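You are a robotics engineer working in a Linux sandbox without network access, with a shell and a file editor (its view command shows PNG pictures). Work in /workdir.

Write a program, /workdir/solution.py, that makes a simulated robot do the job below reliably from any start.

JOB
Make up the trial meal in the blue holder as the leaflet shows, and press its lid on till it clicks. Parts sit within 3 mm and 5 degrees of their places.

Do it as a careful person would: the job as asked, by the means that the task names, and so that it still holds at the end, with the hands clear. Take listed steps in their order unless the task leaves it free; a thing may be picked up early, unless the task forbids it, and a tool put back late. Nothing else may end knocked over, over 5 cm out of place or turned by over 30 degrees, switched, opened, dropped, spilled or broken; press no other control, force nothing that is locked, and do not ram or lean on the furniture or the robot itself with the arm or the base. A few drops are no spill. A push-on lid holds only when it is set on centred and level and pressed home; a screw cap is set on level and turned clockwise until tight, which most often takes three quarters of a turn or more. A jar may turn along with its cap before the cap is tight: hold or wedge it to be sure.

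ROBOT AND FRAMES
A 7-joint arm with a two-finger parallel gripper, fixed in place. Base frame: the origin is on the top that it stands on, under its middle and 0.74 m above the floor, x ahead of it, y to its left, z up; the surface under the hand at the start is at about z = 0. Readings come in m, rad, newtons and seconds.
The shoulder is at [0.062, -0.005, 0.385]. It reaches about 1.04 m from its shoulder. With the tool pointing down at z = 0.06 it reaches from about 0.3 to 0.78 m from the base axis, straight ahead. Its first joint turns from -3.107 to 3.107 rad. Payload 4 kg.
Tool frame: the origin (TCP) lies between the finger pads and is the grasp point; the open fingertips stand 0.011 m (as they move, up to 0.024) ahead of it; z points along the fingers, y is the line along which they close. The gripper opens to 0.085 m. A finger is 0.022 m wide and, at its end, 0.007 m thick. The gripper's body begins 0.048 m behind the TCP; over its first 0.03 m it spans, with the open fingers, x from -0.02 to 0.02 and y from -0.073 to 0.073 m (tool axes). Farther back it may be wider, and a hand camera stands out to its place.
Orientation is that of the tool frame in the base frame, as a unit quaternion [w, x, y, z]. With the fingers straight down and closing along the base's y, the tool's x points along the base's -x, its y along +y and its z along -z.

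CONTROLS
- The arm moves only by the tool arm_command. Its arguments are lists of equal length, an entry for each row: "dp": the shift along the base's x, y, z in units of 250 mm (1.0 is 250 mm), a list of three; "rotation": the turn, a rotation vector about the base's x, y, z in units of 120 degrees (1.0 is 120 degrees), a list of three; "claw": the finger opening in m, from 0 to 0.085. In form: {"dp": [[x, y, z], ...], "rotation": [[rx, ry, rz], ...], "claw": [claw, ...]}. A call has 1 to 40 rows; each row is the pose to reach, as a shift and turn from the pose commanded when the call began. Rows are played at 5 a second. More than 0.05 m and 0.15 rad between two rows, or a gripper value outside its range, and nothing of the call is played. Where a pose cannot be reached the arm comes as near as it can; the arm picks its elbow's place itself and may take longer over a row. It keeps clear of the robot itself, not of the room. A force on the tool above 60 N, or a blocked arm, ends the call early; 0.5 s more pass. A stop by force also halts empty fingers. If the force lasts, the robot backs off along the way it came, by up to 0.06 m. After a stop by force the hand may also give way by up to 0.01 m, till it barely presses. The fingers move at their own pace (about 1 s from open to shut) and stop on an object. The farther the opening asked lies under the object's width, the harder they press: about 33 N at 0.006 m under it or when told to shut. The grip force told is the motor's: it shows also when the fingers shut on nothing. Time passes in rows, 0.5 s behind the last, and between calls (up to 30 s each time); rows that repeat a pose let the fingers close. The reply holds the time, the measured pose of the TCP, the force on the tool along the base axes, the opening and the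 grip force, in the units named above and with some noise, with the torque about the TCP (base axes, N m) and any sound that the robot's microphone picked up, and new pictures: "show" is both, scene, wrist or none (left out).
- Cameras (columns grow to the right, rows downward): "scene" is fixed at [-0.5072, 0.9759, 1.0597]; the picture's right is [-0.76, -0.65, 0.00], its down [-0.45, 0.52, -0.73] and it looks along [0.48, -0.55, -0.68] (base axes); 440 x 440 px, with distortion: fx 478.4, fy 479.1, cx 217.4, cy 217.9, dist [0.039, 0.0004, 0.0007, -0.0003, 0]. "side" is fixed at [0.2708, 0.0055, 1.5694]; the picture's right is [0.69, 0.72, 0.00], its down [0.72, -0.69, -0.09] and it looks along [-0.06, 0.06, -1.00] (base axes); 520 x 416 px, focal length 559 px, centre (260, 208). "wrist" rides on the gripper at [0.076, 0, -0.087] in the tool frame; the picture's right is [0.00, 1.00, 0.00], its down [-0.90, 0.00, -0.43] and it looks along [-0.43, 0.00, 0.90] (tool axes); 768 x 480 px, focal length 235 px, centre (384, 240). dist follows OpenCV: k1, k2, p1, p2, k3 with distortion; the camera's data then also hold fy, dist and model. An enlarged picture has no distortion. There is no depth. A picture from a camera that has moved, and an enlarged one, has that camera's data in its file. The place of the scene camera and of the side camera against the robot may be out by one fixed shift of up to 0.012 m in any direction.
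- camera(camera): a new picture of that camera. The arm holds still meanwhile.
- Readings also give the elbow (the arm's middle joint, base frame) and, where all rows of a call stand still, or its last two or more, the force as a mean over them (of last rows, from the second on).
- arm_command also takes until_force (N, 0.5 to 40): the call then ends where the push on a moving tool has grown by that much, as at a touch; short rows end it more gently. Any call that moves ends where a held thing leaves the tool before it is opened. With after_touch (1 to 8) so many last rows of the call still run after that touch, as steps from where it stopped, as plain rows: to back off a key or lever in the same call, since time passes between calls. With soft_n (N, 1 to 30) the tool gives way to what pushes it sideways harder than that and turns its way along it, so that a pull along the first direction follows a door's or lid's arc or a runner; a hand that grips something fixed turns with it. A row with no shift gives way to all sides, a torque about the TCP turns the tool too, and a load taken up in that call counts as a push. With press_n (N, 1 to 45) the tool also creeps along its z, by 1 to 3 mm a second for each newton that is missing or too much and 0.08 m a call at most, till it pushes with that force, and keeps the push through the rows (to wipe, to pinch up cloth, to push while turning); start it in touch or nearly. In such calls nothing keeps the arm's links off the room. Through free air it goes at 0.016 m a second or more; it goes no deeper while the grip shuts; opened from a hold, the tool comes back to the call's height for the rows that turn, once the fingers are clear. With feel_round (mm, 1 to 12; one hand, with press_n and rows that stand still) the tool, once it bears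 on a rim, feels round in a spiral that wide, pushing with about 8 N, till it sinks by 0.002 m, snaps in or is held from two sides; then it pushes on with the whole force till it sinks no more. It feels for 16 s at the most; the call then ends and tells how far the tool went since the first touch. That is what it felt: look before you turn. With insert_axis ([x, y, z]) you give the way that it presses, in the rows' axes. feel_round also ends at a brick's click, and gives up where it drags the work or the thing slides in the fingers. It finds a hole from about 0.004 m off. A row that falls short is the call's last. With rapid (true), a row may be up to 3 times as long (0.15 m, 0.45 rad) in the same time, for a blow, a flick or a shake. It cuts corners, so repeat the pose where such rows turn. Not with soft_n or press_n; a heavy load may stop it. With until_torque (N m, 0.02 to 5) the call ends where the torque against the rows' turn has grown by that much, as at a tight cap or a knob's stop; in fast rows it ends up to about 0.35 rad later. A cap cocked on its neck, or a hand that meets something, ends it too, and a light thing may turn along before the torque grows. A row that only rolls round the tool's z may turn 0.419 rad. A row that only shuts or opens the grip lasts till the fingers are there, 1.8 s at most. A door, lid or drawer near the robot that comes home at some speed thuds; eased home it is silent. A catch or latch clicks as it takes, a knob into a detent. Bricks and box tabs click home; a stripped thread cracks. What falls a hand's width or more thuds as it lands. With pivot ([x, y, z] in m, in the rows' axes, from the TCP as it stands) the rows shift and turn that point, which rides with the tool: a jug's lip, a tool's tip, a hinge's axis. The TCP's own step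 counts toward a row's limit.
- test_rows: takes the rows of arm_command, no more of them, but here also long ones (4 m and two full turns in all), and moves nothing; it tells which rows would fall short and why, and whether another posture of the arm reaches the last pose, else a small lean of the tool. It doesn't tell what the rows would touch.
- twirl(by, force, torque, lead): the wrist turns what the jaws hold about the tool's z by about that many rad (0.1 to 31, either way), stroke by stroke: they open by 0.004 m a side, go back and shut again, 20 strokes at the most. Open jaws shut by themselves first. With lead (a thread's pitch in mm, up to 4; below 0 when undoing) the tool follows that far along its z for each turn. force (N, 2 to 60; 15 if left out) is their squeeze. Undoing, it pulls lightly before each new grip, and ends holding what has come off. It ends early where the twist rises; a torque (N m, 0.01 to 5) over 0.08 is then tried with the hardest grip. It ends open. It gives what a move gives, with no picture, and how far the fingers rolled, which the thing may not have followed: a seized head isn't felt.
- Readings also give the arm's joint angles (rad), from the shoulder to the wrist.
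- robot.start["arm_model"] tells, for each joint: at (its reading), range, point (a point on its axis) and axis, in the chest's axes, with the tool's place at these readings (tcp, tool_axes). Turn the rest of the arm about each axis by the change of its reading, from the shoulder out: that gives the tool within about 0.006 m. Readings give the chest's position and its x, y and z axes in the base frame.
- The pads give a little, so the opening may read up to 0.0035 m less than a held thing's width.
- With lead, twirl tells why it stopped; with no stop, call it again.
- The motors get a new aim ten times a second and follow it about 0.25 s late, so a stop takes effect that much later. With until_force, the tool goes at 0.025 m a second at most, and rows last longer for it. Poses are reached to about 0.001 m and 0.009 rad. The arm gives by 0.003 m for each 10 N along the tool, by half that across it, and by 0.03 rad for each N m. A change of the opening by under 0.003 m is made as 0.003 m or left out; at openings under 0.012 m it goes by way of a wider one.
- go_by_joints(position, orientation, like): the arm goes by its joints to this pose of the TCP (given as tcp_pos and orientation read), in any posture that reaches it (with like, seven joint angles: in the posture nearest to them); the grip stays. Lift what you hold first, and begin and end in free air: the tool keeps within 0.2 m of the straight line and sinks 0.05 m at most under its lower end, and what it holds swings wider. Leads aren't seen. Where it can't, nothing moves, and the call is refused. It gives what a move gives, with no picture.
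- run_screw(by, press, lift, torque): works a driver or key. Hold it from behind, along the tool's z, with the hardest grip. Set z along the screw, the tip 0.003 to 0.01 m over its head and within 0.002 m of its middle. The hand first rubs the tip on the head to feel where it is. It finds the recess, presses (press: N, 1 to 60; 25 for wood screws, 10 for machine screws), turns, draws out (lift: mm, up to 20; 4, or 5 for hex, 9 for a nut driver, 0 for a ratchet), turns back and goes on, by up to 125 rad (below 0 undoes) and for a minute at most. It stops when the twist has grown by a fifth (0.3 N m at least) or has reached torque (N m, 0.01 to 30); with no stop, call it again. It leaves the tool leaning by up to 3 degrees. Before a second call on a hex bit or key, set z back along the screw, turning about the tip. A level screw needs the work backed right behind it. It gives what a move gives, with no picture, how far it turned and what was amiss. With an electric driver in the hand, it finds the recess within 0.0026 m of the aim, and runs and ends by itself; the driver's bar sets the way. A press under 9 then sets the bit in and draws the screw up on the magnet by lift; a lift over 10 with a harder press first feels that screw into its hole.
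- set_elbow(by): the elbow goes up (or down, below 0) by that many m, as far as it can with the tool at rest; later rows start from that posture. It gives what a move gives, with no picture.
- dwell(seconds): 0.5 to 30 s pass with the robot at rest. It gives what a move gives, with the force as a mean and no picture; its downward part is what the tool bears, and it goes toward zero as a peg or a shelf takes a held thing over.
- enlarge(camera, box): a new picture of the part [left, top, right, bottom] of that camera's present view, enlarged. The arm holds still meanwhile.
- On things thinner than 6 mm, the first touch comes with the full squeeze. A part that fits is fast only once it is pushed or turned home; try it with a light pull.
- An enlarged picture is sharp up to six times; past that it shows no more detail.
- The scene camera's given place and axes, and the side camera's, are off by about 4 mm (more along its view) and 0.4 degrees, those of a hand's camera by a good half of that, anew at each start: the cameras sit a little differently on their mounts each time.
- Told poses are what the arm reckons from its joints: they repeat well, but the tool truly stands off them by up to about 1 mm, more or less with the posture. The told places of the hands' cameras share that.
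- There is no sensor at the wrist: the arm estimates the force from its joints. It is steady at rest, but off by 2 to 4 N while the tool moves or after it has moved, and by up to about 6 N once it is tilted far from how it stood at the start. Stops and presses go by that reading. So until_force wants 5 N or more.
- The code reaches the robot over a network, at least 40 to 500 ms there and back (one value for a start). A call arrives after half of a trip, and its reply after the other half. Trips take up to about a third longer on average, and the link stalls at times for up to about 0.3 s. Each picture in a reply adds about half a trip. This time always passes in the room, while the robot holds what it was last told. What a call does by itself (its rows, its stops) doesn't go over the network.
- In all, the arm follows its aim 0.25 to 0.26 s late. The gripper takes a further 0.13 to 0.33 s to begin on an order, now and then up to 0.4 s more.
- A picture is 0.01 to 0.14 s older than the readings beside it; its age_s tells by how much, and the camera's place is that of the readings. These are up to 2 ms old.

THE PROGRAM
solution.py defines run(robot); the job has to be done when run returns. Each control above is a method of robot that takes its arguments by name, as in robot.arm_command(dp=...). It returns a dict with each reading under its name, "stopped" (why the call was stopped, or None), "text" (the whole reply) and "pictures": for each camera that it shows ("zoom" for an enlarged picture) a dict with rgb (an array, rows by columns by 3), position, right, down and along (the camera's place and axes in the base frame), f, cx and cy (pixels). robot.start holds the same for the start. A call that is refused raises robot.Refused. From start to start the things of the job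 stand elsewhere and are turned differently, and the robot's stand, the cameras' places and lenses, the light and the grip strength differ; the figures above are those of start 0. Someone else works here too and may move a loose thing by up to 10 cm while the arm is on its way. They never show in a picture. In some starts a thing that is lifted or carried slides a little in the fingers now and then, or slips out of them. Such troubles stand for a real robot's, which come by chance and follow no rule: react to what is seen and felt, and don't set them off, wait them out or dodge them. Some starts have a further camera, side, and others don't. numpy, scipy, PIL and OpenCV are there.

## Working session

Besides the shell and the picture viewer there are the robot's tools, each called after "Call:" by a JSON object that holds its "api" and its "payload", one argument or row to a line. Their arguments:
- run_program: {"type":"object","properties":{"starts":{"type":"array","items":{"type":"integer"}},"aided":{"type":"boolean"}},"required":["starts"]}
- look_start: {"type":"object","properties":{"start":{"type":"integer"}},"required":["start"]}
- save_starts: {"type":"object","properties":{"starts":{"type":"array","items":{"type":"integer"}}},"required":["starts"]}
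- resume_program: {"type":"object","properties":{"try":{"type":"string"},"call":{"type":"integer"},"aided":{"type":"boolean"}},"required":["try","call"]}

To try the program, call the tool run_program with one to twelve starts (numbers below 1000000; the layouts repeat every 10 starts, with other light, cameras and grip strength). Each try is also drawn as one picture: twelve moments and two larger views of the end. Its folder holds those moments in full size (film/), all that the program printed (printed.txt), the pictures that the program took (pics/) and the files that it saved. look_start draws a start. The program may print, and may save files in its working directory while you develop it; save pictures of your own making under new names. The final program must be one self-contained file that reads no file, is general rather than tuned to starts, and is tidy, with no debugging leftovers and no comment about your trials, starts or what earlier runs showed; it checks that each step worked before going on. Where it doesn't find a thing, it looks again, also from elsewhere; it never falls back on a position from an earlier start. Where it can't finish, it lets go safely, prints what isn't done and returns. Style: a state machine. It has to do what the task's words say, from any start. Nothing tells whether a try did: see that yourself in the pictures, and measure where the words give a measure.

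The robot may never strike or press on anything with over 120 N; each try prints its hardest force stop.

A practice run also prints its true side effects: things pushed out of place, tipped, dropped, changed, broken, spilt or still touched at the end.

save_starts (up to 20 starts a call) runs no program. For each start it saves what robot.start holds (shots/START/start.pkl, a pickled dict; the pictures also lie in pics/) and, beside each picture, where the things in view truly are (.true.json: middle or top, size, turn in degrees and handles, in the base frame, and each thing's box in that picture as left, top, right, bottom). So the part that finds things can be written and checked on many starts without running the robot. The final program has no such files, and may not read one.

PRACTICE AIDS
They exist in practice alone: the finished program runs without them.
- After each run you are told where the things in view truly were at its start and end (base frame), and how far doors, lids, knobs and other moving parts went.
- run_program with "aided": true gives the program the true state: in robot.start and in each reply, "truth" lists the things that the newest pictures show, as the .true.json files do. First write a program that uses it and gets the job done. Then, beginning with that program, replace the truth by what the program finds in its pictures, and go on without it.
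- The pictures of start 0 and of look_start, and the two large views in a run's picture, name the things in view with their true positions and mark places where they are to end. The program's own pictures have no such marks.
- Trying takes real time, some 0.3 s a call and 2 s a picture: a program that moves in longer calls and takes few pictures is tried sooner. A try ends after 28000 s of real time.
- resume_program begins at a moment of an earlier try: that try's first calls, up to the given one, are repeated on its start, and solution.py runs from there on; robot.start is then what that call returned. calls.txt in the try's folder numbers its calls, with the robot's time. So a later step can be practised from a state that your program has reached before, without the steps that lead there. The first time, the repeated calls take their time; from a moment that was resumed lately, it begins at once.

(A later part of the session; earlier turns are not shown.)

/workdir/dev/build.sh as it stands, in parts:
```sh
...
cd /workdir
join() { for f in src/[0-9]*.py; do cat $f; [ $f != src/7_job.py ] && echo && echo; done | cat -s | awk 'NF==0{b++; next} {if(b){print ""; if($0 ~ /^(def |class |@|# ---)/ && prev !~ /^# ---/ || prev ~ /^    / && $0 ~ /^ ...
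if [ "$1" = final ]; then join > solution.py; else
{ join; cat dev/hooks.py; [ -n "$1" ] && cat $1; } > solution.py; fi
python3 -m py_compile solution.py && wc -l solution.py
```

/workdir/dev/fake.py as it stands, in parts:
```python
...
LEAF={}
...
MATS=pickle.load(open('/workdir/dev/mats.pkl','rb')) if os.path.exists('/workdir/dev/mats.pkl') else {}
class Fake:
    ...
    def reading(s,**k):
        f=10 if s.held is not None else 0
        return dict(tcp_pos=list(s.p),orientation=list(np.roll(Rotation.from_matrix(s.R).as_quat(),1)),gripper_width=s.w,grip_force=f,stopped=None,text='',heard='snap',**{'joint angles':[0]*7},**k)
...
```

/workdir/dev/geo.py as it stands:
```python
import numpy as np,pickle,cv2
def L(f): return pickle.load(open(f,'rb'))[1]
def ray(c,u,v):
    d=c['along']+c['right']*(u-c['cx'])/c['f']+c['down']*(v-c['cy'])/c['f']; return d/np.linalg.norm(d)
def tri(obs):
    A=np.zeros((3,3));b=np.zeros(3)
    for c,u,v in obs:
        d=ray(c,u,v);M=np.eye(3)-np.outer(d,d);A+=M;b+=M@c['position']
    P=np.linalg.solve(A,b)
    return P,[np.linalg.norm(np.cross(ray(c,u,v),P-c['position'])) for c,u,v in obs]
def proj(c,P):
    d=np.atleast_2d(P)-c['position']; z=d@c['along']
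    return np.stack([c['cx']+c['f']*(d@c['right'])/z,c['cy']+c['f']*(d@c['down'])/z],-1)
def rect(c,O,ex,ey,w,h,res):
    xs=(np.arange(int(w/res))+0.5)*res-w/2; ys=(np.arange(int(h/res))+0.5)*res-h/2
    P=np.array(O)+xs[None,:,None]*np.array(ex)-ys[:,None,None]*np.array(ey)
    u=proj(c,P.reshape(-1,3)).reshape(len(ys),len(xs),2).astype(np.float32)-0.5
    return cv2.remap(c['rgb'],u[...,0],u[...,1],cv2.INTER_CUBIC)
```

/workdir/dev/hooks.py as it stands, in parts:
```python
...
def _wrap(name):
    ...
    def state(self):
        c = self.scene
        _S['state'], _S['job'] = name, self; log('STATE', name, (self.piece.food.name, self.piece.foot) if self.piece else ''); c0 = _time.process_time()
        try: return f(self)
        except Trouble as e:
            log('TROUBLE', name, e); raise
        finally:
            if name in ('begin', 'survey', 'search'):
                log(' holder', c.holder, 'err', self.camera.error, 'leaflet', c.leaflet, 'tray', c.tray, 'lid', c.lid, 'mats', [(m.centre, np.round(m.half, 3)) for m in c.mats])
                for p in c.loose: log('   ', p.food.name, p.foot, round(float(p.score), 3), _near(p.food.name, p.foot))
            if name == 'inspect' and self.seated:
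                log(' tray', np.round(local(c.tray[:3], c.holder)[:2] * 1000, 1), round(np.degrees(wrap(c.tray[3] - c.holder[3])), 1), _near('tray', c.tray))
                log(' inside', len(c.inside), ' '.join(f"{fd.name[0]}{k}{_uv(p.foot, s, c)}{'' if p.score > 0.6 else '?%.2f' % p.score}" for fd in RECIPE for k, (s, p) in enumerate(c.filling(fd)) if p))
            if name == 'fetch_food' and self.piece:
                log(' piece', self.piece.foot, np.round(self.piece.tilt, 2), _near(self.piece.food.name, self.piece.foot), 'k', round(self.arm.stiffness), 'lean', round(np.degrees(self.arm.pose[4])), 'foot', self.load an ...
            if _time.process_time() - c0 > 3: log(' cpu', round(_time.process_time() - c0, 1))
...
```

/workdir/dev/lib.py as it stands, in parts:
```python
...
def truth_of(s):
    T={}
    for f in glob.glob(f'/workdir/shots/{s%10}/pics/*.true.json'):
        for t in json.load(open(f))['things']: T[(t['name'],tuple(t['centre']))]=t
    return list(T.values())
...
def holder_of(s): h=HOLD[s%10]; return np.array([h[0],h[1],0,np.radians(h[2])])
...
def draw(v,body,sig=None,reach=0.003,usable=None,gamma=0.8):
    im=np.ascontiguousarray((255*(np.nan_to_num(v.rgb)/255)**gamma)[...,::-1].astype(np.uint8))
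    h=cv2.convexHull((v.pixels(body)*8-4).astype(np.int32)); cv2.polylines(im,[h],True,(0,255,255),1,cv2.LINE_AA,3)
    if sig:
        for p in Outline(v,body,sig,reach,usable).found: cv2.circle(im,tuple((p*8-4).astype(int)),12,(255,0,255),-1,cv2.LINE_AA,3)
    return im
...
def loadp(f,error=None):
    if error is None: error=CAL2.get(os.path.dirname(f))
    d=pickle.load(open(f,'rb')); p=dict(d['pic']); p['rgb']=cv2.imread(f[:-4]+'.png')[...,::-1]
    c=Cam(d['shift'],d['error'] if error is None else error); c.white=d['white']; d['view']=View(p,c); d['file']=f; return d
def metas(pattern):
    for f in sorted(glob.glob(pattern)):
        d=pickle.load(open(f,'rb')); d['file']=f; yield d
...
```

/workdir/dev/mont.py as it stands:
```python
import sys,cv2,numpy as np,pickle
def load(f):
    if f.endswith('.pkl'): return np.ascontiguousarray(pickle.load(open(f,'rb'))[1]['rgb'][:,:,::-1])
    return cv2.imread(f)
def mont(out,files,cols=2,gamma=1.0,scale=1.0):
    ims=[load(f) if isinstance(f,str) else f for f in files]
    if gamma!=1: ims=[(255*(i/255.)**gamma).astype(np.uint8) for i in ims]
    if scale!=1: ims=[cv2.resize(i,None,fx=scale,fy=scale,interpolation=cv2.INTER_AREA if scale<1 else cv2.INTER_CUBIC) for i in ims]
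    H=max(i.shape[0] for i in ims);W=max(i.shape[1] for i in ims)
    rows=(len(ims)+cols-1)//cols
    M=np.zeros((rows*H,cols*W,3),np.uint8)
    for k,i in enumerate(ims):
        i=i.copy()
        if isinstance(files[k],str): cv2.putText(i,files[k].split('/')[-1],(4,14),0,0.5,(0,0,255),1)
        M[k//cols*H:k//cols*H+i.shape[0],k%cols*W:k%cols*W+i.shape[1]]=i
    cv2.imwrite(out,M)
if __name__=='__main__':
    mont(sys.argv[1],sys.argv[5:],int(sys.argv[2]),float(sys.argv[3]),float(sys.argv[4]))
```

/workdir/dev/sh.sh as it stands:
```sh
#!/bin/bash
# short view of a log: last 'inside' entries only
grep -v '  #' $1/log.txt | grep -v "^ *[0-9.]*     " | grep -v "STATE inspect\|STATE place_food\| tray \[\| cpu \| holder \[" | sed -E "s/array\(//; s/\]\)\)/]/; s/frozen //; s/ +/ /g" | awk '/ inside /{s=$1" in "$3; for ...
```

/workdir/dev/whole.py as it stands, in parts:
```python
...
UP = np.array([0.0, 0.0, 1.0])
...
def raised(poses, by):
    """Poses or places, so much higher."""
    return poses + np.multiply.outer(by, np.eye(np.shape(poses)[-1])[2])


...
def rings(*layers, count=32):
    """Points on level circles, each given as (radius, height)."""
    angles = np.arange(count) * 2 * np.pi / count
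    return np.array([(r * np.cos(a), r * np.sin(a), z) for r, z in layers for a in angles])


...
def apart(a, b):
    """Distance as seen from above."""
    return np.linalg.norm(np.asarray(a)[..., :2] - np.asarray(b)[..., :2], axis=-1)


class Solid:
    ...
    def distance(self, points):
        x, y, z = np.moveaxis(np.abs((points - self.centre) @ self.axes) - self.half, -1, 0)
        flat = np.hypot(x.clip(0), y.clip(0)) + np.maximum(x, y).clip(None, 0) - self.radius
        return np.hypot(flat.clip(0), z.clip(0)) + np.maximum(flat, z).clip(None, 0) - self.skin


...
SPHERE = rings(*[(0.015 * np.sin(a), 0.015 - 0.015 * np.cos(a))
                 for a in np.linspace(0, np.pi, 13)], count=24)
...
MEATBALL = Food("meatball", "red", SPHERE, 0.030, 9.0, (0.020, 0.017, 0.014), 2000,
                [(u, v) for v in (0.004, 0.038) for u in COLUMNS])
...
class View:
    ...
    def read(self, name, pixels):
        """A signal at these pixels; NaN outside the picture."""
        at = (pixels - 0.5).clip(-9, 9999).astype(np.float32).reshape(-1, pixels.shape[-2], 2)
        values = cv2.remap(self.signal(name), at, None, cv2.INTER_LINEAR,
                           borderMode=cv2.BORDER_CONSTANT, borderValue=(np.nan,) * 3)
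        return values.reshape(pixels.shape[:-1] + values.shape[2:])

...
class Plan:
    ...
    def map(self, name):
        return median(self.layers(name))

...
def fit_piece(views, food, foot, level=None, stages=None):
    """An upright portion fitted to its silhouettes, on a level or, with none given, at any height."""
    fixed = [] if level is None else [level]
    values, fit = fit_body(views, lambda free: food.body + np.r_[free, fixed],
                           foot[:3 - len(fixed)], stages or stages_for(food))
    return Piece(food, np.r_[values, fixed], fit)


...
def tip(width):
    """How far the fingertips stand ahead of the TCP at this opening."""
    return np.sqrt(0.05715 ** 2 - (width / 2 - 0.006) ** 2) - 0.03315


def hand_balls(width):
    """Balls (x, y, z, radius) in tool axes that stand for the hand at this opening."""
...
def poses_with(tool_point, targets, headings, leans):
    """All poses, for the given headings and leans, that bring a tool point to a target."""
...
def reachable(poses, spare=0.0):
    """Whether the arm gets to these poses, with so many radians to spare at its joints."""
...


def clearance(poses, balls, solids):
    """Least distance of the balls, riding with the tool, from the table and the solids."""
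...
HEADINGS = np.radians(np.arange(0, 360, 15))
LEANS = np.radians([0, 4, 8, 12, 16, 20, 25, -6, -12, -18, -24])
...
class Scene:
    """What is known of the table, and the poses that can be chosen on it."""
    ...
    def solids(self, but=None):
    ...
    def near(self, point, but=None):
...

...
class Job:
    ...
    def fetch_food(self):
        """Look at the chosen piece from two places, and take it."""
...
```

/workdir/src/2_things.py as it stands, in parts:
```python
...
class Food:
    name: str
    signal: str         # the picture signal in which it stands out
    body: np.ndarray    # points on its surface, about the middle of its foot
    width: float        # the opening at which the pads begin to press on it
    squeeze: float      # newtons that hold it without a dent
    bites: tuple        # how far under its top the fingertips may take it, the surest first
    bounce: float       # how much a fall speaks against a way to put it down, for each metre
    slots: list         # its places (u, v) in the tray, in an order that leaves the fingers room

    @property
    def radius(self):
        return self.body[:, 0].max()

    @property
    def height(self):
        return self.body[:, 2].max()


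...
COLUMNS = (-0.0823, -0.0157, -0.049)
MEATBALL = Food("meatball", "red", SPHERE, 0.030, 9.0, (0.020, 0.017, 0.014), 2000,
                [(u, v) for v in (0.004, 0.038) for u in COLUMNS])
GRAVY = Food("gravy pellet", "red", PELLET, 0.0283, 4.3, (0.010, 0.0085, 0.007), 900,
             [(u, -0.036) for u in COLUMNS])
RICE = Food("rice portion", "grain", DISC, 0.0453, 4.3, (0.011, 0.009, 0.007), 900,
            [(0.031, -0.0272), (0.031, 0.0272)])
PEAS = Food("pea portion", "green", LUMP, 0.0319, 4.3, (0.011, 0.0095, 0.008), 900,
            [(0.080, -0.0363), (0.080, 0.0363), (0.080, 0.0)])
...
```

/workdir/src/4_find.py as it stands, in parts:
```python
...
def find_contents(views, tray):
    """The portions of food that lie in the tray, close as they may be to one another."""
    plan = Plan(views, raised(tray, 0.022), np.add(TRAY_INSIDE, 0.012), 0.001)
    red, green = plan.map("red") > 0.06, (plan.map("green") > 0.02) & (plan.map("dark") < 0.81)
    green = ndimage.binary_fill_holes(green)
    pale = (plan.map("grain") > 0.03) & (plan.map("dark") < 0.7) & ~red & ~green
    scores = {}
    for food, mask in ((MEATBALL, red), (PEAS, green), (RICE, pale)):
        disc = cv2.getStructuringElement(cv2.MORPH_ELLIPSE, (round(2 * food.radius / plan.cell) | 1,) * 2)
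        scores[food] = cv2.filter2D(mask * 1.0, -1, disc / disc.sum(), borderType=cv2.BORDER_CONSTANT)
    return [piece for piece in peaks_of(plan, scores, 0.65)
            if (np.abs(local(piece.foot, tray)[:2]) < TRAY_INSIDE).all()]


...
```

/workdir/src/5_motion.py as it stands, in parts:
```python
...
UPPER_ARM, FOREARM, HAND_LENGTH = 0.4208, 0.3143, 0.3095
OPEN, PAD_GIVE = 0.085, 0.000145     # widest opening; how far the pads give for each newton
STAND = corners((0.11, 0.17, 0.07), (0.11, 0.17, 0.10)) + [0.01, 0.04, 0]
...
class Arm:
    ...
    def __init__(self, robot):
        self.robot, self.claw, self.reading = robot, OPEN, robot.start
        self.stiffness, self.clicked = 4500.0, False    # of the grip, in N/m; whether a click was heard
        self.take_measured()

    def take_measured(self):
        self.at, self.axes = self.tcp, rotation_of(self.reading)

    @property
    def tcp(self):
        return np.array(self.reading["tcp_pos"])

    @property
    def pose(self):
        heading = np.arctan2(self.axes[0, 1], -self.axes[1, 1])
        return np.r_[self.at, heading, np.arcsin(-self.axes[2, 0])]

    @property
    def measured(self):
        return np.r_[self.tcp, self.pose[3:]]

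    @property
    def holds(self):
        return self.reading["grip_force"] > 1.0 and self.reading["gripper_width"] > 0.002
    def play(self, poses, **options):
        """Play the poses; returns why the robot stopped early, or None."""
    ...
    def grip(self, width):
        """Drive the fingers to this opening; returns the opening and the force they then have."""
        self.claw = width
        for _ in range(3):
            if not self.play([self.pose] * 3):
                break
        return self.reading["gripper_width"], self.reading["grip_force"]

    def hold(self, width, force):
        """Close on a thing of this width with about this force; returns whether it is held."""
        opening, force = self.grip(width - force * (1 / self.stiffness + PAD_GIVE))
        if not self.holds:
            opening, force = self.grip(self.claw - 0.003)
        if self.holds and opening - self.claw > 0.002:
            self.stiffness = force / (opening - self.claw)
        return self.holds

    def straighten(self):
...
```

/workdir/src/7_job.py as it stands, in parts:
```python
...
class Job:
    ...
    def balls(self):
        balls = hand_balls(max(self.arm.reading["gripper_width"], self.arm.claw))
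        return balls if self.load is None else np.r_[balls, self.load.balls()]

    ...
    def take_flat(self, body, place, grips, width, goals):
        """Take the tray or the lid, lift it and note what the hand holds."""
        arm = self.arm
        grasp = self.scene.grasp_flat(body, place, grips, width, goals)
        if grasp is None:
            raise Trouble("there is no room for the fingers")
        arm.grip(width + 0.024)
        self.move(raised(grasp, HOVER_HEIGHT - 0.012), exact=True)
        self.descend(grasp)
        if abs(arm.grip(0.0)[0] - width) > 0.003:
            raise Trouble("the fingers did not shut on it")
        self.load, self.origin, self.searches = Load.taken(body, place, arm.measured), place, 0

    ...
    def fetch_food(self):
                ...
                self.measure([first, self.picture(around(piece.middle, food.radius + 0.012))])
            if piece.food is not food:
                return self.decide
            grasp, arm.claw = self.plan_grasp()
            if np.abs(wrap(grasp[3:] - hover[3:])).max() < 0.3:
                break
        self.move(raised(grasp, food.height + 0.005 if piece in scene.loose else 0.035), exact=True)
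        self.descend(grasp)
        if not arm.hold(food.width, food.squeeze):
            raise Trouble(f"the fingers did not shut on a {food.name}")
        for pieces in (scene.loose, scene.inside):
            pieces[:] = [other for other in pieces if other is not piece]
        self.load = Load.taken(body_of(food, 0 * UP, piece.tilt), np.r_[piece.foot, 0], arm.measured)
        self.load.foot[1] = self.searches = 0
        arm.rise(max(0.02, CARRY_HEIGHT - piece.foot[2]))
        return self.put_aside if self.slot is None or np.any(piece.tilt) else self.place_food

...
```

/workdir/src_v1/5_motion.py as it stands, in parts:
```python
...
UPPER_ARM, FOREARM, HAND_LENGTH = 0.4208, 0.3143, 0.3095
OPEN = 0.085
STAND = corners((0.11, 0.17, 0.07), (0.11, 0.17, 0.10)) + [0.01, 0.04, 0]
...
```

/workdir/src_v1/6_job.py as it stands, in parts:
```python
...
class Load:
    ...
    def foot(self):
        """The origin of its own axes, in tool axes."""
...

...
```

```bash
cd /workdir; for r in 021_start42 021_start47; do grep -n -m2 -B14 -A5 "TROUBLE.*lost" runs/$r/log.txt | cut -c1-170 | sed -E 's/q \[[^]]*\]//' | head -44; echo; done; grep -h TROUBLE runs/021_start*/log.txt | cut -c8-110 | sort | uniq -c | sort -rn
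```

```text
316- 480.6   #212 arm 16  [0.3286, -0.1117, 0.1132] w 0.0853 0.0 F [0.6, 0.2, 0.8]    
317- 480.6   #213 PIC p0213_fetch_food
318- 484.6   #214 arm 6  [0.3921, -0.1491, 0.0916] w 0.0461 0.3 F [-0.5, 0.0, 0.7]    
319- 484.6   #215 PIC p0215_fetch_food
320- 484.6    red_food gravy pellet truth gravy pellet scores 0.68 0.95 redness 0.406
321- 489.2   #216 arm 4  [0.3921, -0.1491, 0.069] w 0.0463 0.0 F [-1.8, -0.2, 1.2]    
322- 490.9   #217 arm 5 {'until_force': 6.0} [0.392, -0.1488, 0.045] w 0.0461 0.0 F [-1.6, -0.5, 1.3]    
323- 493.2   #218 arm 3  [0.392, -0.1487, 0.0453] w 0.0288 1.2 F [-1.5, -0.5, 1.3]  stopped in row 3: the held thing left the
324- 494.6   #219 arm 3  [0.392, -0.1487, 0.0453] w 0.026 2.2 F [-1.5, -0.5, 1.2]    
325- 496.4   #220 arm 6  [0.3917, -0.1488, 0.0934] w 0.026 1.8 F [-0.3, 0.6, 0.0]    
326- 496.4  piece [ 0.3915 -0.1491  0.0098] [0. 0.] err [ 0.5 -0.1] z 0.058 tilt 0 yaw 131.0 k 2265 lean 0 foot [-0.0001  0.      0.0355]
327- 496.4  cpu 4.7
328- 496.4 STATE place_food ('gravy pellet', array([ 0.3915, -0.1491,  0.0098]))
329- 500.7   #221 arm 17  [0.2042, 0.2173, 0.0933] w 0.026 0.7 F [0.5, 1.2, 0.9]    
330: 500.7 TROUBLE place_food the hand has lost what it held
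331- 500.7 STATE recover ('gravy pellet', array([ 0.3915, -0.1491,  0.0098]))
332- 502.2   #222 arm 4  [0.2042, 0.2172, 0.1198] w 0.026 1.5 F [-1.8, 1.5, 0.8]    
333- 502.2 STATE survey ('gravy pellet', array([ 0.3915, -0.1491,  0.0098]))
334- 506.4   #223 arm 15  [0.2605, 0.3455, 0.5168] w 0.026 1.5 F [-3.4, 1.3, 1.0]    
335- 506.4   #224 PIC p0224_survey

277- 642.6    red_food gravy pellet truth gravy pellet scores 0.82 0.98 redness 0.47
278- 651.2   #190 arm 4  [-0.0986, -0.1553, 0.0556] w 0.0455 0.0 F [1.6, -0.5, 0.1]    
279- 653.1   #191 arm 5 {'until_force': 6.0} [-0.0986, -0.1555, 0.0315] w 0.0455 0.1 F [0.6, -0.2, 0.8]    
280- 654.9   #192 arm 3  [-0.0986, -0.1555, 0.0318] w 0.0277 2.3 F [0.7, -0.2, 1.0]    
281- 657.0   #193 arm 6  [-0.0987, -0.1554, 0.0901] w 0.0277 2.2 F [0.7, -0.1, -1.6]    
282- 657.0  piece [-0.096  -0.1513 -0.0002] [0. 0.] err [1.  0.7] z 0.058 tilt 0 yaw -111.0 k 3192 lean 12 foot [0.0019 0.     0.0323]
283- 657.0  cpu 3.1
284- 657.0 STATE place_food ('gravy pellet', array([-0.096 , -0.1513, -0.0002]))
285- 659.2   #194 arm 23  [0.0379, -0.2343, 0.0898] w 0.0271 1.5 F [1.1, -1.6, 0.3]  stopped in row 7: the held thing left 
286- 659.2 TROUBLE place_food stopped in row 7: the held thing left the tool; the commanded pose is now the measured one
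287- 659.2 STATE recover ('gravy pellet', array([-0.096 , -0.1513, -0.0002]))
288- 661.0   #195 arm 4  [0.0381, -0.2348, 0.1094] w 0.0271 1.6 F [1.2, -0.7, 0.4]    
289- 661.0 STATE put_aside ('gravy pellet', array([-0.096 , -0.1513, -0.0002]))
290- 665.8   #196 arm 16  [0.4083, -0.121, 0.0901] w 0.0271 1.0 F [1.5, -1.8, 0.6]    
291: 665.8 TROUBLE put_aside the hand has lost what it held
292- 665.8 STATE recover ('gravy pellet', array([-0.096 , -0.1513, -0.0002]))
293- 667.5   #197 arm 4  [0.4083, -0.1219, 0.1197] w 0.0271 1.2 F [1.6, 0.0, -1.1]    
294- 667.5 STATE survey ('gravy pellet', array([-0.096 , -0.1513, -0.0002]))
295- 672.9   #198 arm 22  [0.2594, 0.3457, 0.5162] w 0.0271 1.8 F [1.9, -0.1, -0.3]    
296- 672.9   #199 PIC p0199_survey

     19 TROUBLE fetch_food there is no room for the fingers at a meatball
      4 TROUBLE fetch_food there is no free way for the hand
      3 TROUBLE place_food stopped in row 7: the held thing left the tool; the commanded pose is now the measur
      1 TROUBLE put_aside the hand has lost what it held
      1 TROUBLE place_food the hand has lost what it held
      1 TROUBLE place_food stopped in row 6: the held thing left the tool; the commanded pose is now the measur
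      1 TROUBLE place_food stopped in row 13: the held thing left the tool; the commanded pose is now the measu
      1 TROUBLE fetch_food the fingers met something on their way down
      1 TROUBLE fetch_food the fingers did not shut on a meatball
```

```bash
cd /workdir; cat > dev/ed.py <<'E'
def sub(f,a,b):
    f='/workdir/src/'+f; s=open(f).read(); assert s.count(a)==1,(f,s.count(a),a); open(f,'w').write(s.replace(a,b))
E
cd dev; python3 - <<'E'
from ed import sub
sub('4_find.py','''    red, green = plan.map("red") > 0.06, (plan.map("green") > 0.02) & (plan.map("dark") < 0.81)
    green = ndimage.binary_fill_holes(green)
    pale = (plan.map("grain") > 0.03) & (plan.map("dark") < 0.7) & ~red & ~green
''','''    dark, red = plan.map("dark"), plan.map("red") > 0.06
    green = ndimage.binary_fill_holes((plan.map("green") > 0.02) & (dark < 0.81))
    pale = (dark < np.where(plan.map("grain") > 0.03, 0.7, 0.42)) & ~red & ~green
''')
sub('2_things.py','''    width: float        # the opening at which the pads begin to press on it
    squeeze: float      # newtons that hold it without a dent
''','''    squeeze: float      # the opening to ask for: it holds, and leaves no dent
''')
sub('2_things.py','SPHERE, 0.030, 9.0,','SPHERE, 0.0248,')
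sub('2_things.py','PELLET, 0.0283, 4.3,','PELLET, 0.0246,')
sub('2_things.py','DISC, 0.0453, 4.3,','DISC, 0.0426,')
sub('2_things.py','LUMP, 0.0319, 4.3,','LUMP, 0.0287,')
sub('5_motion.py','''OPEN, PAD_GIVE = 0.085, 0.000145     # widest opening; how far the pads give for each newton''','OPEN = 0.085')
sub('5_motion.py','''        self.stiffness, self.clicked = 4500.0, False    # of the grip, in N/m; whether a click was heard
''','''        self.clicked = False    # whether the latest rows were heard to make something click
''')
sub('5_motion.py','''        """Drive the fingers to this opening; returns the opening and the force they then have."""
        self.claw = width
        for _ in range(3):
            if not self.play([self.pose] * 3):
                break
        return self.reading["gripper_width"], self.reading["grip_force"]

    def hold(self, width, force):
        """Close on a thing of this width with about this force; returns whether it is held."""
        opening, force = self.grip(width - force * (1 / self.stiffness + PAD_GIVE))
        if not self.holds:
            opening, force = self.grip(self.claw - 0.003)
        if self.holds and opening - self.claw > 0.002:
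            self.stiffness = force / (opening - self.claw)
        return self.holds
''','''        """Drive the fingers to this opening; returns the one at which they come to rest."""
        self.claw = width
        for _ in range(3):
            stopped = self.play([self.pose] * 3)
            if not stopped and (self.holds or abs(self.opening - width) < 0.002):
                break
        return self.opening
''')
sub('5_motion.py','''    @property
    def holds(self):
        return self.reading["grip_force"] > 1.0 and self.reading["gripper_width"] > 0.002
''','''    @property
    def opening(self):
        return self.reading["gripper_width"]

    @property
    def holds(self):
        return self.reading["grip_force"] > 1.0 and self.opening > 0.002
''')
sub('7_job.py','abs(arm.grip(0.0)[0] - width)','abs(arm.grip(0.0) - width)')
sub('7_job.py','''        if not arm.hold(food.width, food.squeeze):
''','''        arm.grip(food.squeeze)
        if not arm.holds:
''')
s=open('/workdir/src/7_job.py').read().replace('self.arm.reading["gripper_width"]','self.arm.opening').replace('arm.reading["gripper_width"]','arm.opening'); open('/workdir/src/7_job.py','w').write(s)
s=open('hooks.py').read().replace("'k', round(self.arm.stiffness)","'grip', self.arm.opening, self.arm.reading['grip_force']"); open('hooks.py','w').write(s)
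E
python3 b3.py | grep -v "meatball \[" ; ./sh.sh ../runs/021_start43 | sed -n '1,200p' | grep -n "" | sed -n '/0.537/,+22p' | head -50
```

```text
meatball 1306 first [0.892 1.945 3.489] fit [0.868 1.659 2.588] score [0.575 0.692 0.867] peak [0.888 0.909 0.926]
gravy pellet 365 first [1.428 3.644 4.244] fit [0.847 1.448 1.811] score [0.575 0.7   0.817] peak [0.894 0.91  0.936]
rice portion 156 first [0.914 1.964 2.846] fit [0.637 1.5   2.16 ] score [0.7   0.733 0.975] peak [0.915 0.92  0.953]
pea portion 99 first [0.929 1.863 2.634] fit [0.859 1.803 2.387] score [0.533 0.608 0.708] peak [0.83  0.85  0.903]
runs/021_start42/p0251_inspect.pkl count 7 8
runs/021_start42/p0544_inspect.pkl pea portion [-0.3  1.4] [-0.4  2.2] 0.69 0.023 0
runs/021_start42/p0556_inspect.pkl pea portion [-0.3  1.3] [-0.5  2.2] 0.7 0.023 0
runs/021_start42/p0572_inspect.pkl pea portion [-0.4  1.5] [-0.4  2.4] 0.73 0.023 0
runs/021_start45/p0357_inspect.pkl rice portion [-2.3 -1.5] [-1.6 -1.2] 1.0 0.024 0
runs/021_start45/p0401_inspect.pkl rice portion [-2.3 -1.7] [-1.5 -1.4] 0.99 0.024 0
runs/021_start45/p0450_inspect.pkl rice portion [-2.5 -1.2] [-2.  -0.9] 1.0 0.024 0
runs/021_start47/p0226_inspect.pkl count 6 7
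```

```bash
cd /workdir/dev; ./sh.sh ../runs/021_start43 | awk '/TROUBLE/{n++} n<3' | tail -32; grep -m3 " holder \[" ../runs/021_start43/log.txt | cut -c1-400; grep -m1 -B16 "did not shut" ../runs/021_start43/log.txt | cut -c1-170 | sed -E 's/q \[[^]]*\]//'
```

```text
653.0 in 2
 653.0 STATE fetch_food ('meatball', [0.3625, 0.615 , 0. ]
 665.1 red_food meatball truth meatball scores 1.0 0.88 redness 0.327
 679.6 piece [0.3628 0.6168 0.01 ] [0. 0.] err [-0.2 -0.2] z 0.058 tilt 1 yaw -109.0 k 1758 lean 0 foot [0.0003 0. 0.0397]
 683.5 carry_food off [0.0, 0.0] drop 2.5 hd 150 lean 0
 683.5 slide -0.1
694.0 in 3 m2[1.2,0.2]
 694.0 STATE fetch_food ('meatball', [0.385 , 0.5525, 0. ]
 703.2 red_food meatball truth meatball scores 0.98 0.78 redness 0.325
 718.7 piece [0.3835 0.5542 0.01 ] [0. 0.] err [0.5 0.2] z 0.058 tilt 0 yaw -142.0 k 1877 lean 0 foot [-0.0001 0. 0.0335]
 722.0 carry_food off [23.0, 0.0] drop 0.5 hd 90 lean 0
 722.0 slide -0.0
731.5 in 4 m3[24.2,0.3]
 731.5 STATE nudge ('meatball', [0.2788, 0.2577, 0.012 ]
754.6 in 4 m3[1.0,2.4]
 754.6 STATE fetch_food ('meatball', [0.3275, 0.5649, 0. ]
 766.9 red_food meatball truth meatball scores 0.98 0.92 redness 0.347
 790.1 piece [0.3279 0.5655 0.01 ] [0. 0.] err [-0.1 0.5] z 0.058 tilt 0 yaw 166.0 k 1864 lean 0 foot [0.0001 0. 0.0389]
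 793.8 carry_food off [0.0, 0.0] drop 3.5 hd 90 lean 0
 793.8 slide -0.1
803.0 in 5 m4[2.3,0.3]
 803.0 STATE nudge ('meatball', [0.2787, 0.2132, 0.012 ]
839.3 in 5
 839.3 STATE nudge ('meatball', [0.2787, 0.2136, 0.012 ]
864.6 in 5
 864.6 STATE nudge ('meatball', [0.2788, 0.2134, 0.012 ]
886.6 in 5
 886.6 STATE nudge ('meatball', [0.2788, 0.2134, 0.012 ]
918.3 in 5
 918.3 STATE nudge ('meatball', [0.2788, 0.2139, 0.012 ]
945.0 in 5 m4[0.2,0.3]
 945.0 STATE fetch_food ('meatball', [0.6176, 0.5201, 0. ]
 255.3  holder [0.2403 0.1999 0.     4.713 ] err [ 0.0037 -0.002   0.0033  0.0057  0.0004  0.0015] leaflet [0.4829 0.2792 0.     4.5379] tray [0.3168 0.43   0.     0.0384] lid [ 0.3036 -0.0312  0.      6.2489] mats [(array([ 0.1418, -0.2389,  0.    ]), array([0.059, 0.074, 0.011])), (array([0.2876, 0.5844, 0.    ]), array([0.126, 0.066, 0.011]))]
 558.8  holder [0.2403 0.1999 0.     4.713 ] err [ 0.0037 -0.002   0.0033  0.0057  0.0004  0.0015] leaflet [0.4829 0.2792 0.     4.5379] tray [0.2406 0.1994 0.008  4.711 ] lid [ 0.3036 -0.0312  0.      6.2489] mats [(array([ 0.1443, -0.2352,  0.    ]), array([0.061, 0.07 , 0.011])), (array([0.2876, 0.5844, 0.    ]), array([0.125, 0.066, 0.011]))]
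 638.2  holder [0.2403 0.1999 0.     4.713 ] err [ 0.0037 -0.002   0.0033  0.0057  0.0004  0.0015] leaflet [0.4829 0.2792 0.     4.5379] tray [0.2407 0.1992 0.008  4.7121] lid [ 0.3036 -0.0312  0.      6.2489] mats [(array([ 0.1418, -0.2364,  0.    ]), array([0.059, 0.074, 0.011])), (array([0.2877, 0.5843, 0.    ]), array([0.125, 0.066, 0.011]))]
 468.7   #125 arm 7  [0.1866, 0.2207, 0.1906] w 0.0708 0.1 F [-1.5, -1.1, 2.8]    
 468.7   #126 PIC p0126_inspect
 468.7  tray [0.5 0.4] -0.1 err [0.6 0.4] z 0.008 tilt 0 yaw -90.0
 468.7  inside 2 m0[1.1, 0.1] m1[0.9, 0.4]
 468.7 STATE fetch_food ('meatball', array([0.5351, 0.5151, 0.    ]))
 474.1   #127 arm 15  [0.46, 0.5148, 0.1124] w 0.0708 0.1 F [-1.0, 0.2, 3.8]    
 474.1   #128 PIC p0128_fetch_food
 482.6   #129 arm 16  [0.5378, 0.52, 0.0901] w 0.0456 0.1 F [-0.5, 0.8, 2.9]    
 482.6   #130 PIC p0130_fetch_food
 482.6    red_food meatball truth frozen meatball scores 0.72 0.78 redness 0.315
 489.1   #131 arm 4  [0.5371, 0.5202, 0.0839] w 0.0456 0.1 F [-0.5, 0.0, 2.2]    
 490.2   #132 arm 1  [0.5372, 0.5203, 0.0842] w 0.0456 0.0 F [-0.5, 0.0, 2.1]    
 491.9   #133 arm 4  [0.5362, 0.5199, 0.0841] w 0.0456 0.0 F [-0.2, -1.2, 2.9]    
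 494.3   #134 arm 7 {'until_force': 6.0} [0.5367, 0.5194, 0.0489] w 0.0456 0.0 F [-2.7, -0.6, 2.3]    
 496.5   #135 arm 3  [0.5367, 0.5195, 0.0492] w 0.0264 0.1 F [-2.6, -0.5, 2.4]    
 498.1   #136 arm 3  [0.5367, 0.5195, 0.0492] w 0.0235 0.2 F [-2.7, -0.7, 2.3]    
 498.1 TROUBLE fetch_food the fingers did not shut on a meatball
```

```bash
cd /workdir/dev; cat > b6.py <<'E'
from lib import *
R='/workdir/runs/021_start43/'
ims=[]
for f in sorted(glob.glob(R+'p*.pkl')):
    n=int(f.split('/p')[-1][:4])
    m=pickle.load(open(f,'rb'))
    if 100<n<175:
        B=[(t['centre'],t['tilt']) for t in m['truth'] or [] if 'meatball' in t['name'] and t['centre'][0]>0.48]
        if B: print(f[-22:],round(m['t']),B)
D=[loadp(R+f) for f in ('p0128_fetch_food.pkl','p0130_fetch_food.pkl')]
V=[d['view'] for d in D]
fr=fit_piece(V,MEATBALL,D[1]['foot']); print(fr.foot,fr.score)
for v in V: ims.append(draw(v,SPHERE+fr.foot))
last=sorted(glob.glob(R+'p*fetch_food.pkl'))[-1]; d=loadp(last); ims.append(draw(d['view'],SPHERE+d['foot'])); print(d['foot'],d['leaflet'],d['pose'])
mont('/workdir/v/b6.png',ims,3,1,0.7)
E
python3 b6.py; grep -B3 -A3 "0.2788, 0.2134" ../runs/021_start43/log.txt | head -0; awk '$1>=803 && $1<=945' ../runs/021_start43/log.txt | sed -E 's/q \[[^]]*\]//' | grep -A4 "until_force" | cut -c1-150 | head -50
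```

```text
3/p0105_place_food.pkl 429 [([0.537, 0.52, 0.015], 0)]
rt43/p0110_inspect.pkl 441 [([0.537, 0.52, 0.015], 0)]
rt43/p0126_inspect.pkl 469 [([0.537, 0.52, 0.015], 0)]
3/p0128_fetch_food.pkl 474 [([0.537, 0.52, 0.015], 0)]
3/p0130_fetch_food.pkl 483 [([0.621, 0.522, 0.015], 0)]
art43/p0139_survey.pkl 505 [([0.621, 0.522, 0.015], 0)]
art43/p0141_survey.pkl 509 [([0.621, 0.522, 0.015], 0)]
art43/p0143_survey.pkl 513 [([0.621, 0.522, 0.015], 0)]
art43/p0146_survey.pkl 519 [([0.621, 0.522, 0.015], 0)]
art43/p0149_survey.pkl 526 [([0.621, 0.522, 0.015], 0)]
art43/p0152_survey.pkl 533 [([0.621, 0.522, 0.015], 0)]
art43/p0155_survey.pkl 541 [([0.621, 0.522, 0.015], 0)]
art43/p0157_survey.pkl 544 [([0.621, 0.522, 0.015], 0)]
art43/p0159_survey.pkl 548 [([0.621, 0.522, 0.015], 0)]
art43/p0162_survey.pkl 556 [([0.621, 0.522, 0.015], 0)]
art43/p0164_survey.pkl 559 [([0.621, 0.522, 0.015], 0)]
rt43/p0166_inspect.pkl 573 [([0.621, 0.522, 0.015], 0)]
3/p0168_fetch_food.pkl 578 [([0.621, 0.522, 0.015], 0)]
art43/p0171_survey.pkl 591 [([0.621, 0.522, 0.015], 0)]
art43/p0173_survey.pkl 594 [([0.621, 0.522, 0.015], 0)]
[0.536 0.52  0.009] 0.7166666666666667
[0.615 0.518 0.   ] [0.483 0.279 0.    4.538] [0.533 0.518 0.118 0.    0.07 ]
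 828.9   #264 arm 5 {'until_force': 6.0} [0.2777, 0.198, 0.0674] w 0.0 17.9 F [-0.6, 1.9, 3.5]    
 830.5   #265 arm 4  [0.2772, 0.1973, 0.064] w 0.0 17.6 F [-1.6, 1.4, 3.7]    
 831.9   #266 arm 3 {'until_force': 8.0} [0.2765, 0.2017, 0.0635] w 0.0 18.4 F [-0.6, 1.5, 1.6]    
 833.8   #267 arm 5  [0.2768, 0.2014, 0.072] w 0.0 18.1 F [0.0, 1.8, 1.9]    
 835.2   #268 arm 3  [0.2767, 0.2014, 0.0716] w 0.0 18.0 F [-0.1, 1.7, 1.9]    
 837.0   #269 arm 5  [0.2766, 0.2017, 0.094] w 0.0 17.3 F [-0.1, 0.6, 2.2]    
 837.0 STATE inspect ('meatball', array([0.2783, 0.2154, 0.012 ]))
--
 854.2   #275 arm 5 {'until_force': 6.0} [0.2778, 0.1977, 0.0674] w 0.0 18.1 F [1.2, 1.5, 2.6]    
 855.9   #276 arm 4  [0.2782, 0.1981, 0.0638] w 0.0 17.7 F [-0.8, 1.6, 3.0]    
 857.3   #277 arm 3 {'until_force': 8.0} [0.2774, 0.2019, 0.0638] w 0.0 18.4 F [-0.8, 1.7, 2.7]    
 859.1   #278 arm 5  [0.2772, 0.2017, 0.0716] w 0.0 17.0 F [-1.7, 0.9, 2.6]    
 860.5   #279 arm 3  [0.2772, 0.2016, 0.0714] w 0.0 18.0 F [-1.8, 0.8, 2.7]    
 862.3   #280 arm 5  [0.277, 0.2012, 0.0936] w 0.0 17.5 F [-2.8, 0.1, 2.0]    
 862.3 STATE inspect ('meatball', array([0.2784, 0.2154, 0.012 ]))
--
 876.0   #286 arm 5 {'until_force': 6.0} [0.2783, 0.1979, 0.0674] w 0.0 17.7 F [-1.4, 1.4, 2.8]    
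 877.6   #287 arm 4  [0.2784, 0.1976, 0.0634] w 0.0 17.5 F [-0.5, 1.2, 3.8]    
 879.0   #288 arm 3 {'until_force': 8.0} [0.2774, 0.2016, 0.0633] w 0.0 17.7 F [0.5, 0.6, 3.8]    
 880.8   #289 arm 5  [0.2772, 0.2014, 0.0717] w 0.0 17.7 F [-1.1, 1.8, 3.5]    
 882.4   #290 arm 3  [0.2773, 0.2014, 0.0714] w 0.0 17.9 F [-1.1, 2.0, 3.6]    
 884.2   #291 arm 5  [0.2776, 0.2018, 0.0943] w 0.0 17.5 F [-0.4, 1.2, 3.3]    
 884.2 STATE inspect ('meatball', array([0.2784, 0.2154, 0.012 ]))
--
 907.9   #301 arm 5 {'until_force': 6.0} [0.2781, 0.1974, 0.0673] w 0.0 18.1 F [-0.9, 0.4, 3.1]    
 909.5   #302 arm 4  [0.2778, 0.1974, 0.063] w 0.0 17.4 F [-0.6, 0.2, 2.6]    
 911.0   #303 arm 3 {'until_force': 8.0} [0.2771, 0.2013, 0.0631] w 0.0 17.8 F [-0.6, 1.1, 2.6]    
 912.8   #304 arm 5  [0.2773, 0.2011, 0.0711] w 0.0 18.1 F [-0.4, 0.9, 2.9]    
 914.2   #305 arm 3  [0.2773, 0.2011, 0.0709] w 0.0 17.8 F [-0.4, 0.8, 2.8]    
 916.0   #306 arm 5  [0.2771, 0.2013, 0.094] w 0.0 17.5 F [-1.2, 2.3, 1.7]    
 916.0 STATE inspect ('meatball', array([0.2784, 0.2154, 0.012 ]))
--
 934.8   #317 arm 5 {'until_force': 6.0} [0.279, 0.1983, 0.0666] w 0.0 17.7 F [-1.2, 0.3, 3.9]    
 936.4   #318 arm 4  [0.2789, 0.1984, 0.0625] w 0.0 17.9 F [-0.8, 0.6, 4.0]    
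 937.8   #319 arm 3 {'until_force': 8.0} [0.2783, 0.202, 0.0628] w 0.0 17.8 F [-1.4, 0.4, 3.8]    
 939.6   #320 arm 5  [0.2779, 0.2017, 0.0705] w 0.0 17.6 F [-1.2, 1.8, 2.5]    
 941.0   #321 arm 3  [0.278, 0.2017, 0.0703] w 0.0 18.0 F [-1.2, 1.7, 2.5]    
 942.8   #322 arm 5  [0.2787, 0.2017, 0.0936] w 0.0 17.3 F [-1.1, 1.8, 4.1]    
 942.8 STATE inspect ('meatball', array([0.2784, 0.2154, 0.012 ]))
```

View /workdir/v/b6.png

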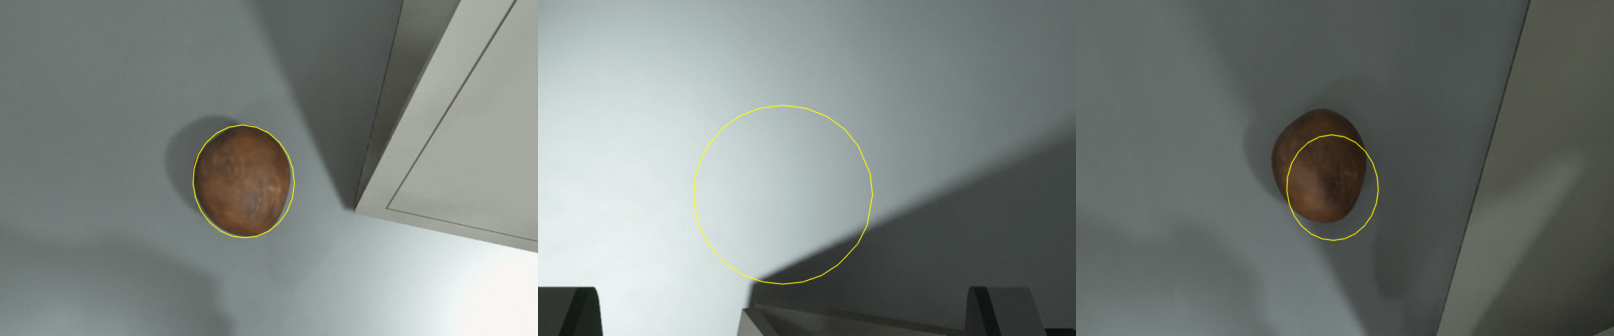

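```bash
cd /workdir/dev; cat > b7.py <<'E'
from lib import *
# things that moved on the table between two pictures without the hand having touched them
for r in sorted(glob.glob('/workdir/runs/01[456]_start*')+glob.glob('/workdir/runs/021_start*')+glob.glob('/workdir/runs/03*_start*')):
    M=list(metas(r+'/p*.pkl')); s=int(r.split('start')[1]); h=holder_of(s); init={}
    if not M or not M[0]['truth']: continue
    for t in truth_of(s): init[(t['name'],t['yaw'])]=t['centre']
    out={}
    for m in M:
        for t in m['truth']:
            k=(t['name'],t['yaw'])
            if k in init and 0.015<apart(init[k],t['centre'])<0.12 and t['centre'][2]<0.04 and k not in out and apart(t['centre'],h)>0.05 and not any(apart(c,t['centre'])<0.005 for c in init.values()):
                out[k]=(t['name'][-10:],init[k],t['centre'],round(float(apart(init[k],t['centre'])),3),m['file'].split('/')[-1][:-4])
    print(r[-7:],len(M),*out.values())
E
python3 b7.py; python3 -c "
from lib import *
print(truth_of(3)[0])"
```

```text
start30 88
start31 97
start32 115
start33 126
start34 85
start35 66
start36 85
start37 65
start38 59
start39 116
start40 158
start41 202
start42 140 ('avy pellet', [0.391, -0.15, 0.02], [0.431, -0.132, 0.01], 0.044, 'p0255_fetch_food')
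start43 302 ('n meatball', [0.537, 0.52, 0.015], [0.621, 0.522, 0.015], 0.084, 'p0130_fetch_food')
start44 21
start45 91
start46 163 ('n meatball', [0.788, 0.401, 0.015], [0.749, 0.487, 0.015], 0.094, 'p0072_survey')
start47 162
start48 15
start49 86
start50 99
start51 122
{'name': 'four-part tray', 'centre': [0.314, 0.426, 0.019], 'size': [0.214, 0.126, 0.038], 'yaw': -178.0, 'tilt': 0, 'foot_top_z': [0.0, 0.038], 'box': [107, 238, 202, 284]}
```

```bash
cd /workdir/dev; cat > b8.py <<'E'
from fake import *
def feasible(sc,p,leans):
    food=p.food; w=2*food.radius; solids=sc.near(p.foot,p)
    for lean in leans:
        for bite in food.bites:
            g=poses_with((0,0,tip(w)),p.foot+UP*(food.height-bite),sc.holder[3]+HEADINGS,[lean])
            g=g[reachable(g)&reachable(raised(g,0.06))]
            if len(g)==0: continue
            room=np.minimum(clearance(g,np.r_[hand_balls(w),hand_balls(w+0.007)],solids),clearance(raised(g,0.055),hand_balls(w+0.016),solids))
            if room.max()>0: return True
    return False
STEEP=np.radians([32,40,48,-32,-40,-48])
tot=Counter()
for L in range(10):
    r=Fake(L,0); sc=Scene(holder=holder_of(L),leaflet=LEAF[L],lid=r.lid,mats=MATS.get(L,[]),loose=r.pieces); sc.tray=raised(sc.holder,0.008); out=[]
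    for p in r.pieces:
        f0=p.foot.copy()
        for d in rings((0.09,0),count=12):
            p.foot=(f0+d)*[1,1,0]
            if any(m.distance(p.foot+UP*0.005)<0 for m in sc.mats): p.foot[2]=0.01
            if min(s.distance(p.middle) for s in sc.solids(p) if s not in sc.mats)<p.food.radius+0.01: continue
            tot['all']+=1
            if not feasible(sc,p,LEANS):
                ok=feasible(sc,p,STEEP); tot['steep' if ok else 'none']+=1
                out.append(f"{p.food.name[0]}{'+' if ok else '!'}({p.foot[0]:.2f},{p.foot[1]:.2f})")
        p.foot=f0
    print(L,len(r.pieces),' '.join(out),flush=True)
print(tot)
E
time python3 b8.py
```

```text
0 14 r!(0.10,-0.12)
1 14 p!(-0.08,-0.13)
2 14 m+(0.37,0.81) m+(0.34,0.84) m+(0.29,0.85) r+(0.14,-0.08) r!(0.10,-0.12) p!(0.11,-0.10)
3 14 m!(0.63,0.52)
4 14 m!(0.00,0.19) m!(0.03,0.16) m!(0.08,0.15) m!(0.12,0.16)
5 14 m+(0.73,0.54) m+(0.83,0.44) m+(0.82,0.48) m+(0.78,0.51) p!(-0.05,-0.14)
6 14 m+(0.88,0.40) m+(0.87,0.45) m+(0.83,0.48) m+(0.79,0.49) m+(0.87,0.36)
7 14 
8 14 m+(0.58,0.71) m+(0.55,0.74) m+(0.51,0.75) m!(0.03,0.21) m!(0.08,0.20)
9 14 m+(0.90,0.32) m+(0.89,0.36) m+(0.86,0.40) m+(0.89,0.27)
Counter({'all': 1202, 'steep': 20, 'none': 12})
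real	0m10.933s
user	0m11.011s
sys	0m0.092s
```

```bash
cd /workdir/dev; cat > b9.py <<'E'
from lib import *
for r in sorted(glob.glob('/workdir/runs/01[6]_start*')+glob.glob('/workdir/runs/021_start*')+glob.glob('/workdir/runs/03*_start*')):
    M=list(metas(r+'/p*.pkl')); seen=set(); prev=''
    if not M or not M[0]['truth']: continue
    for m in M:
        for t in m['truth']:
            if 'meatball' in t['name'] and t['tilt']>3 and (t['tilt']//4) not in seen:
                seen.add(t['tilt']//4); print(r[-7:],m['file'].split('/')[-1],round(m['t']),t['centre'],t['size'],t['tilt'],t['foot_top_z'])
E
python3 b9.py; ./sh.sh ../runs/021_start45 | grep -v red_food | head -44
```

```text
start45 p0003_begin.pkl 8 [0.772, 0.148, 0.014] [0.031, 0.029, 0.03] 105 [-0.01, 0.038]
 0.0 STATE begin 
 89.3 STATE fetch_tray 
 113.2 STATE seat_tray 
 133.6 slide 0.6
 186.6 lower_flat 0.2
200.6 in 0
 200.6 STATE fetch_food ('meatball', [0.7326, 0.4335, 0. ]
 225.0 piece [0.7383 0.4373 0. ] [0. 0.] err [-0.7 0.3] z 0.058 tilt 0 yaw -96.0 k 1473 lean -18 foot [-0.0053 0. 0.039 ]
 232.2 carry_food off [0.0, 0.0] drop 5.5 hd -180 lean -18
 232.2 slide 0.9
242.8 in 1 m0[0.5,0.8]
 242.8 STATE fetch_food ('meatball', [0.6512, 0.4899, 0. ]
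 268.7 piece [0.656 0.496 0. ] [0. 0.] err [-1. -1.] z 0.057 tilt 0 yaw 178.0 k 2351 lean 16 foot [0.0042 0. 0.0387]
 273.5 carry_food off [0.0, 0.0] drop 2.5 hd 135 lean 16
 273.5 slide 0.9
283.4 in 2 m1[0.9,-0.2]
 283.4 STATE fetch_food ('meatball', [0.7648, 0.1436, 0. ]
 305.5 piece [0.7713 0.1465 0. ] [0. 0.] err [-0.7 -0.5] z 0.048 tilt 105 yaw 38.0 k 1890 lean 0 foot [0.0002 0. 0.0393]
 309.2 carry_food off [0.0, 0.0] drop 2.5 hd 150 lean 0
 309.2 slide 1.3
319.1 in 3 m2[2.7,1.8]
 319.1 STATE nudge ('meatball', [0.4176, 0.0706, 0.012 ]
343.1 in 3 m2[1.2,0.3]
 343.1 STATE fetch_food ('meatball', [0.4638, 0.4932, 0. ]
 366.7 piece [0.4674 0.5007 0. ] [0. 0.] err [-0.6 -0.3] z 0.058 tilt 0 yaw -179.0 k 2010 lean 0 foot [0.0006 0. 0.0335]
 378.4 carry_food off [23.0, -0.0] drop 0.5 hd 90 lean 0
 378.4 slide 0.5
388.4 in 4 m3[23.2,-0.3]
 388.4 STATE nudge ('meatball', [0.4176, 0.072 , 0.012 ]
417.8 in 4
 417.8 STATE nudge ('meatball', [0.4173, 0.072 , 0.012 ]
442.7 in 4
 442.7 STATE nudge ('meatball', [0.4498, 0.0581, 0.012 ]
475.1 in 4 m3[0.3,2.1]
 475.1 STATE nudge ('meatball', [0.4176, 0.0721, 0.012 ]
508.2 in 4
 508.2 STATE nudge ('meatball', [0.4173, 0.0723, 0.012 ]
533.7 in 4
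 533.7 STATE fetch_food ('meatball', [0.6606, 0.0321, 0. ]
 559.2 piece [0.6642 0.0318 0. ] [0. 0.] err [ 0.2 -0.2] z 0.059 tilt 1 yaw 150.0 k 1985 lean 0 foot [-0.0001 0. 0.039 ]
 562.2 carry_food off [0.0, 0.0] drop 2.5 hd 90 lean 0
 562.2 slide 0.4
571.7 in 5 m4[1.3,-0.1]
 571.7 STATE fetch_food ('meatball', [ 0.1132, -0.4388, 0. ]
```

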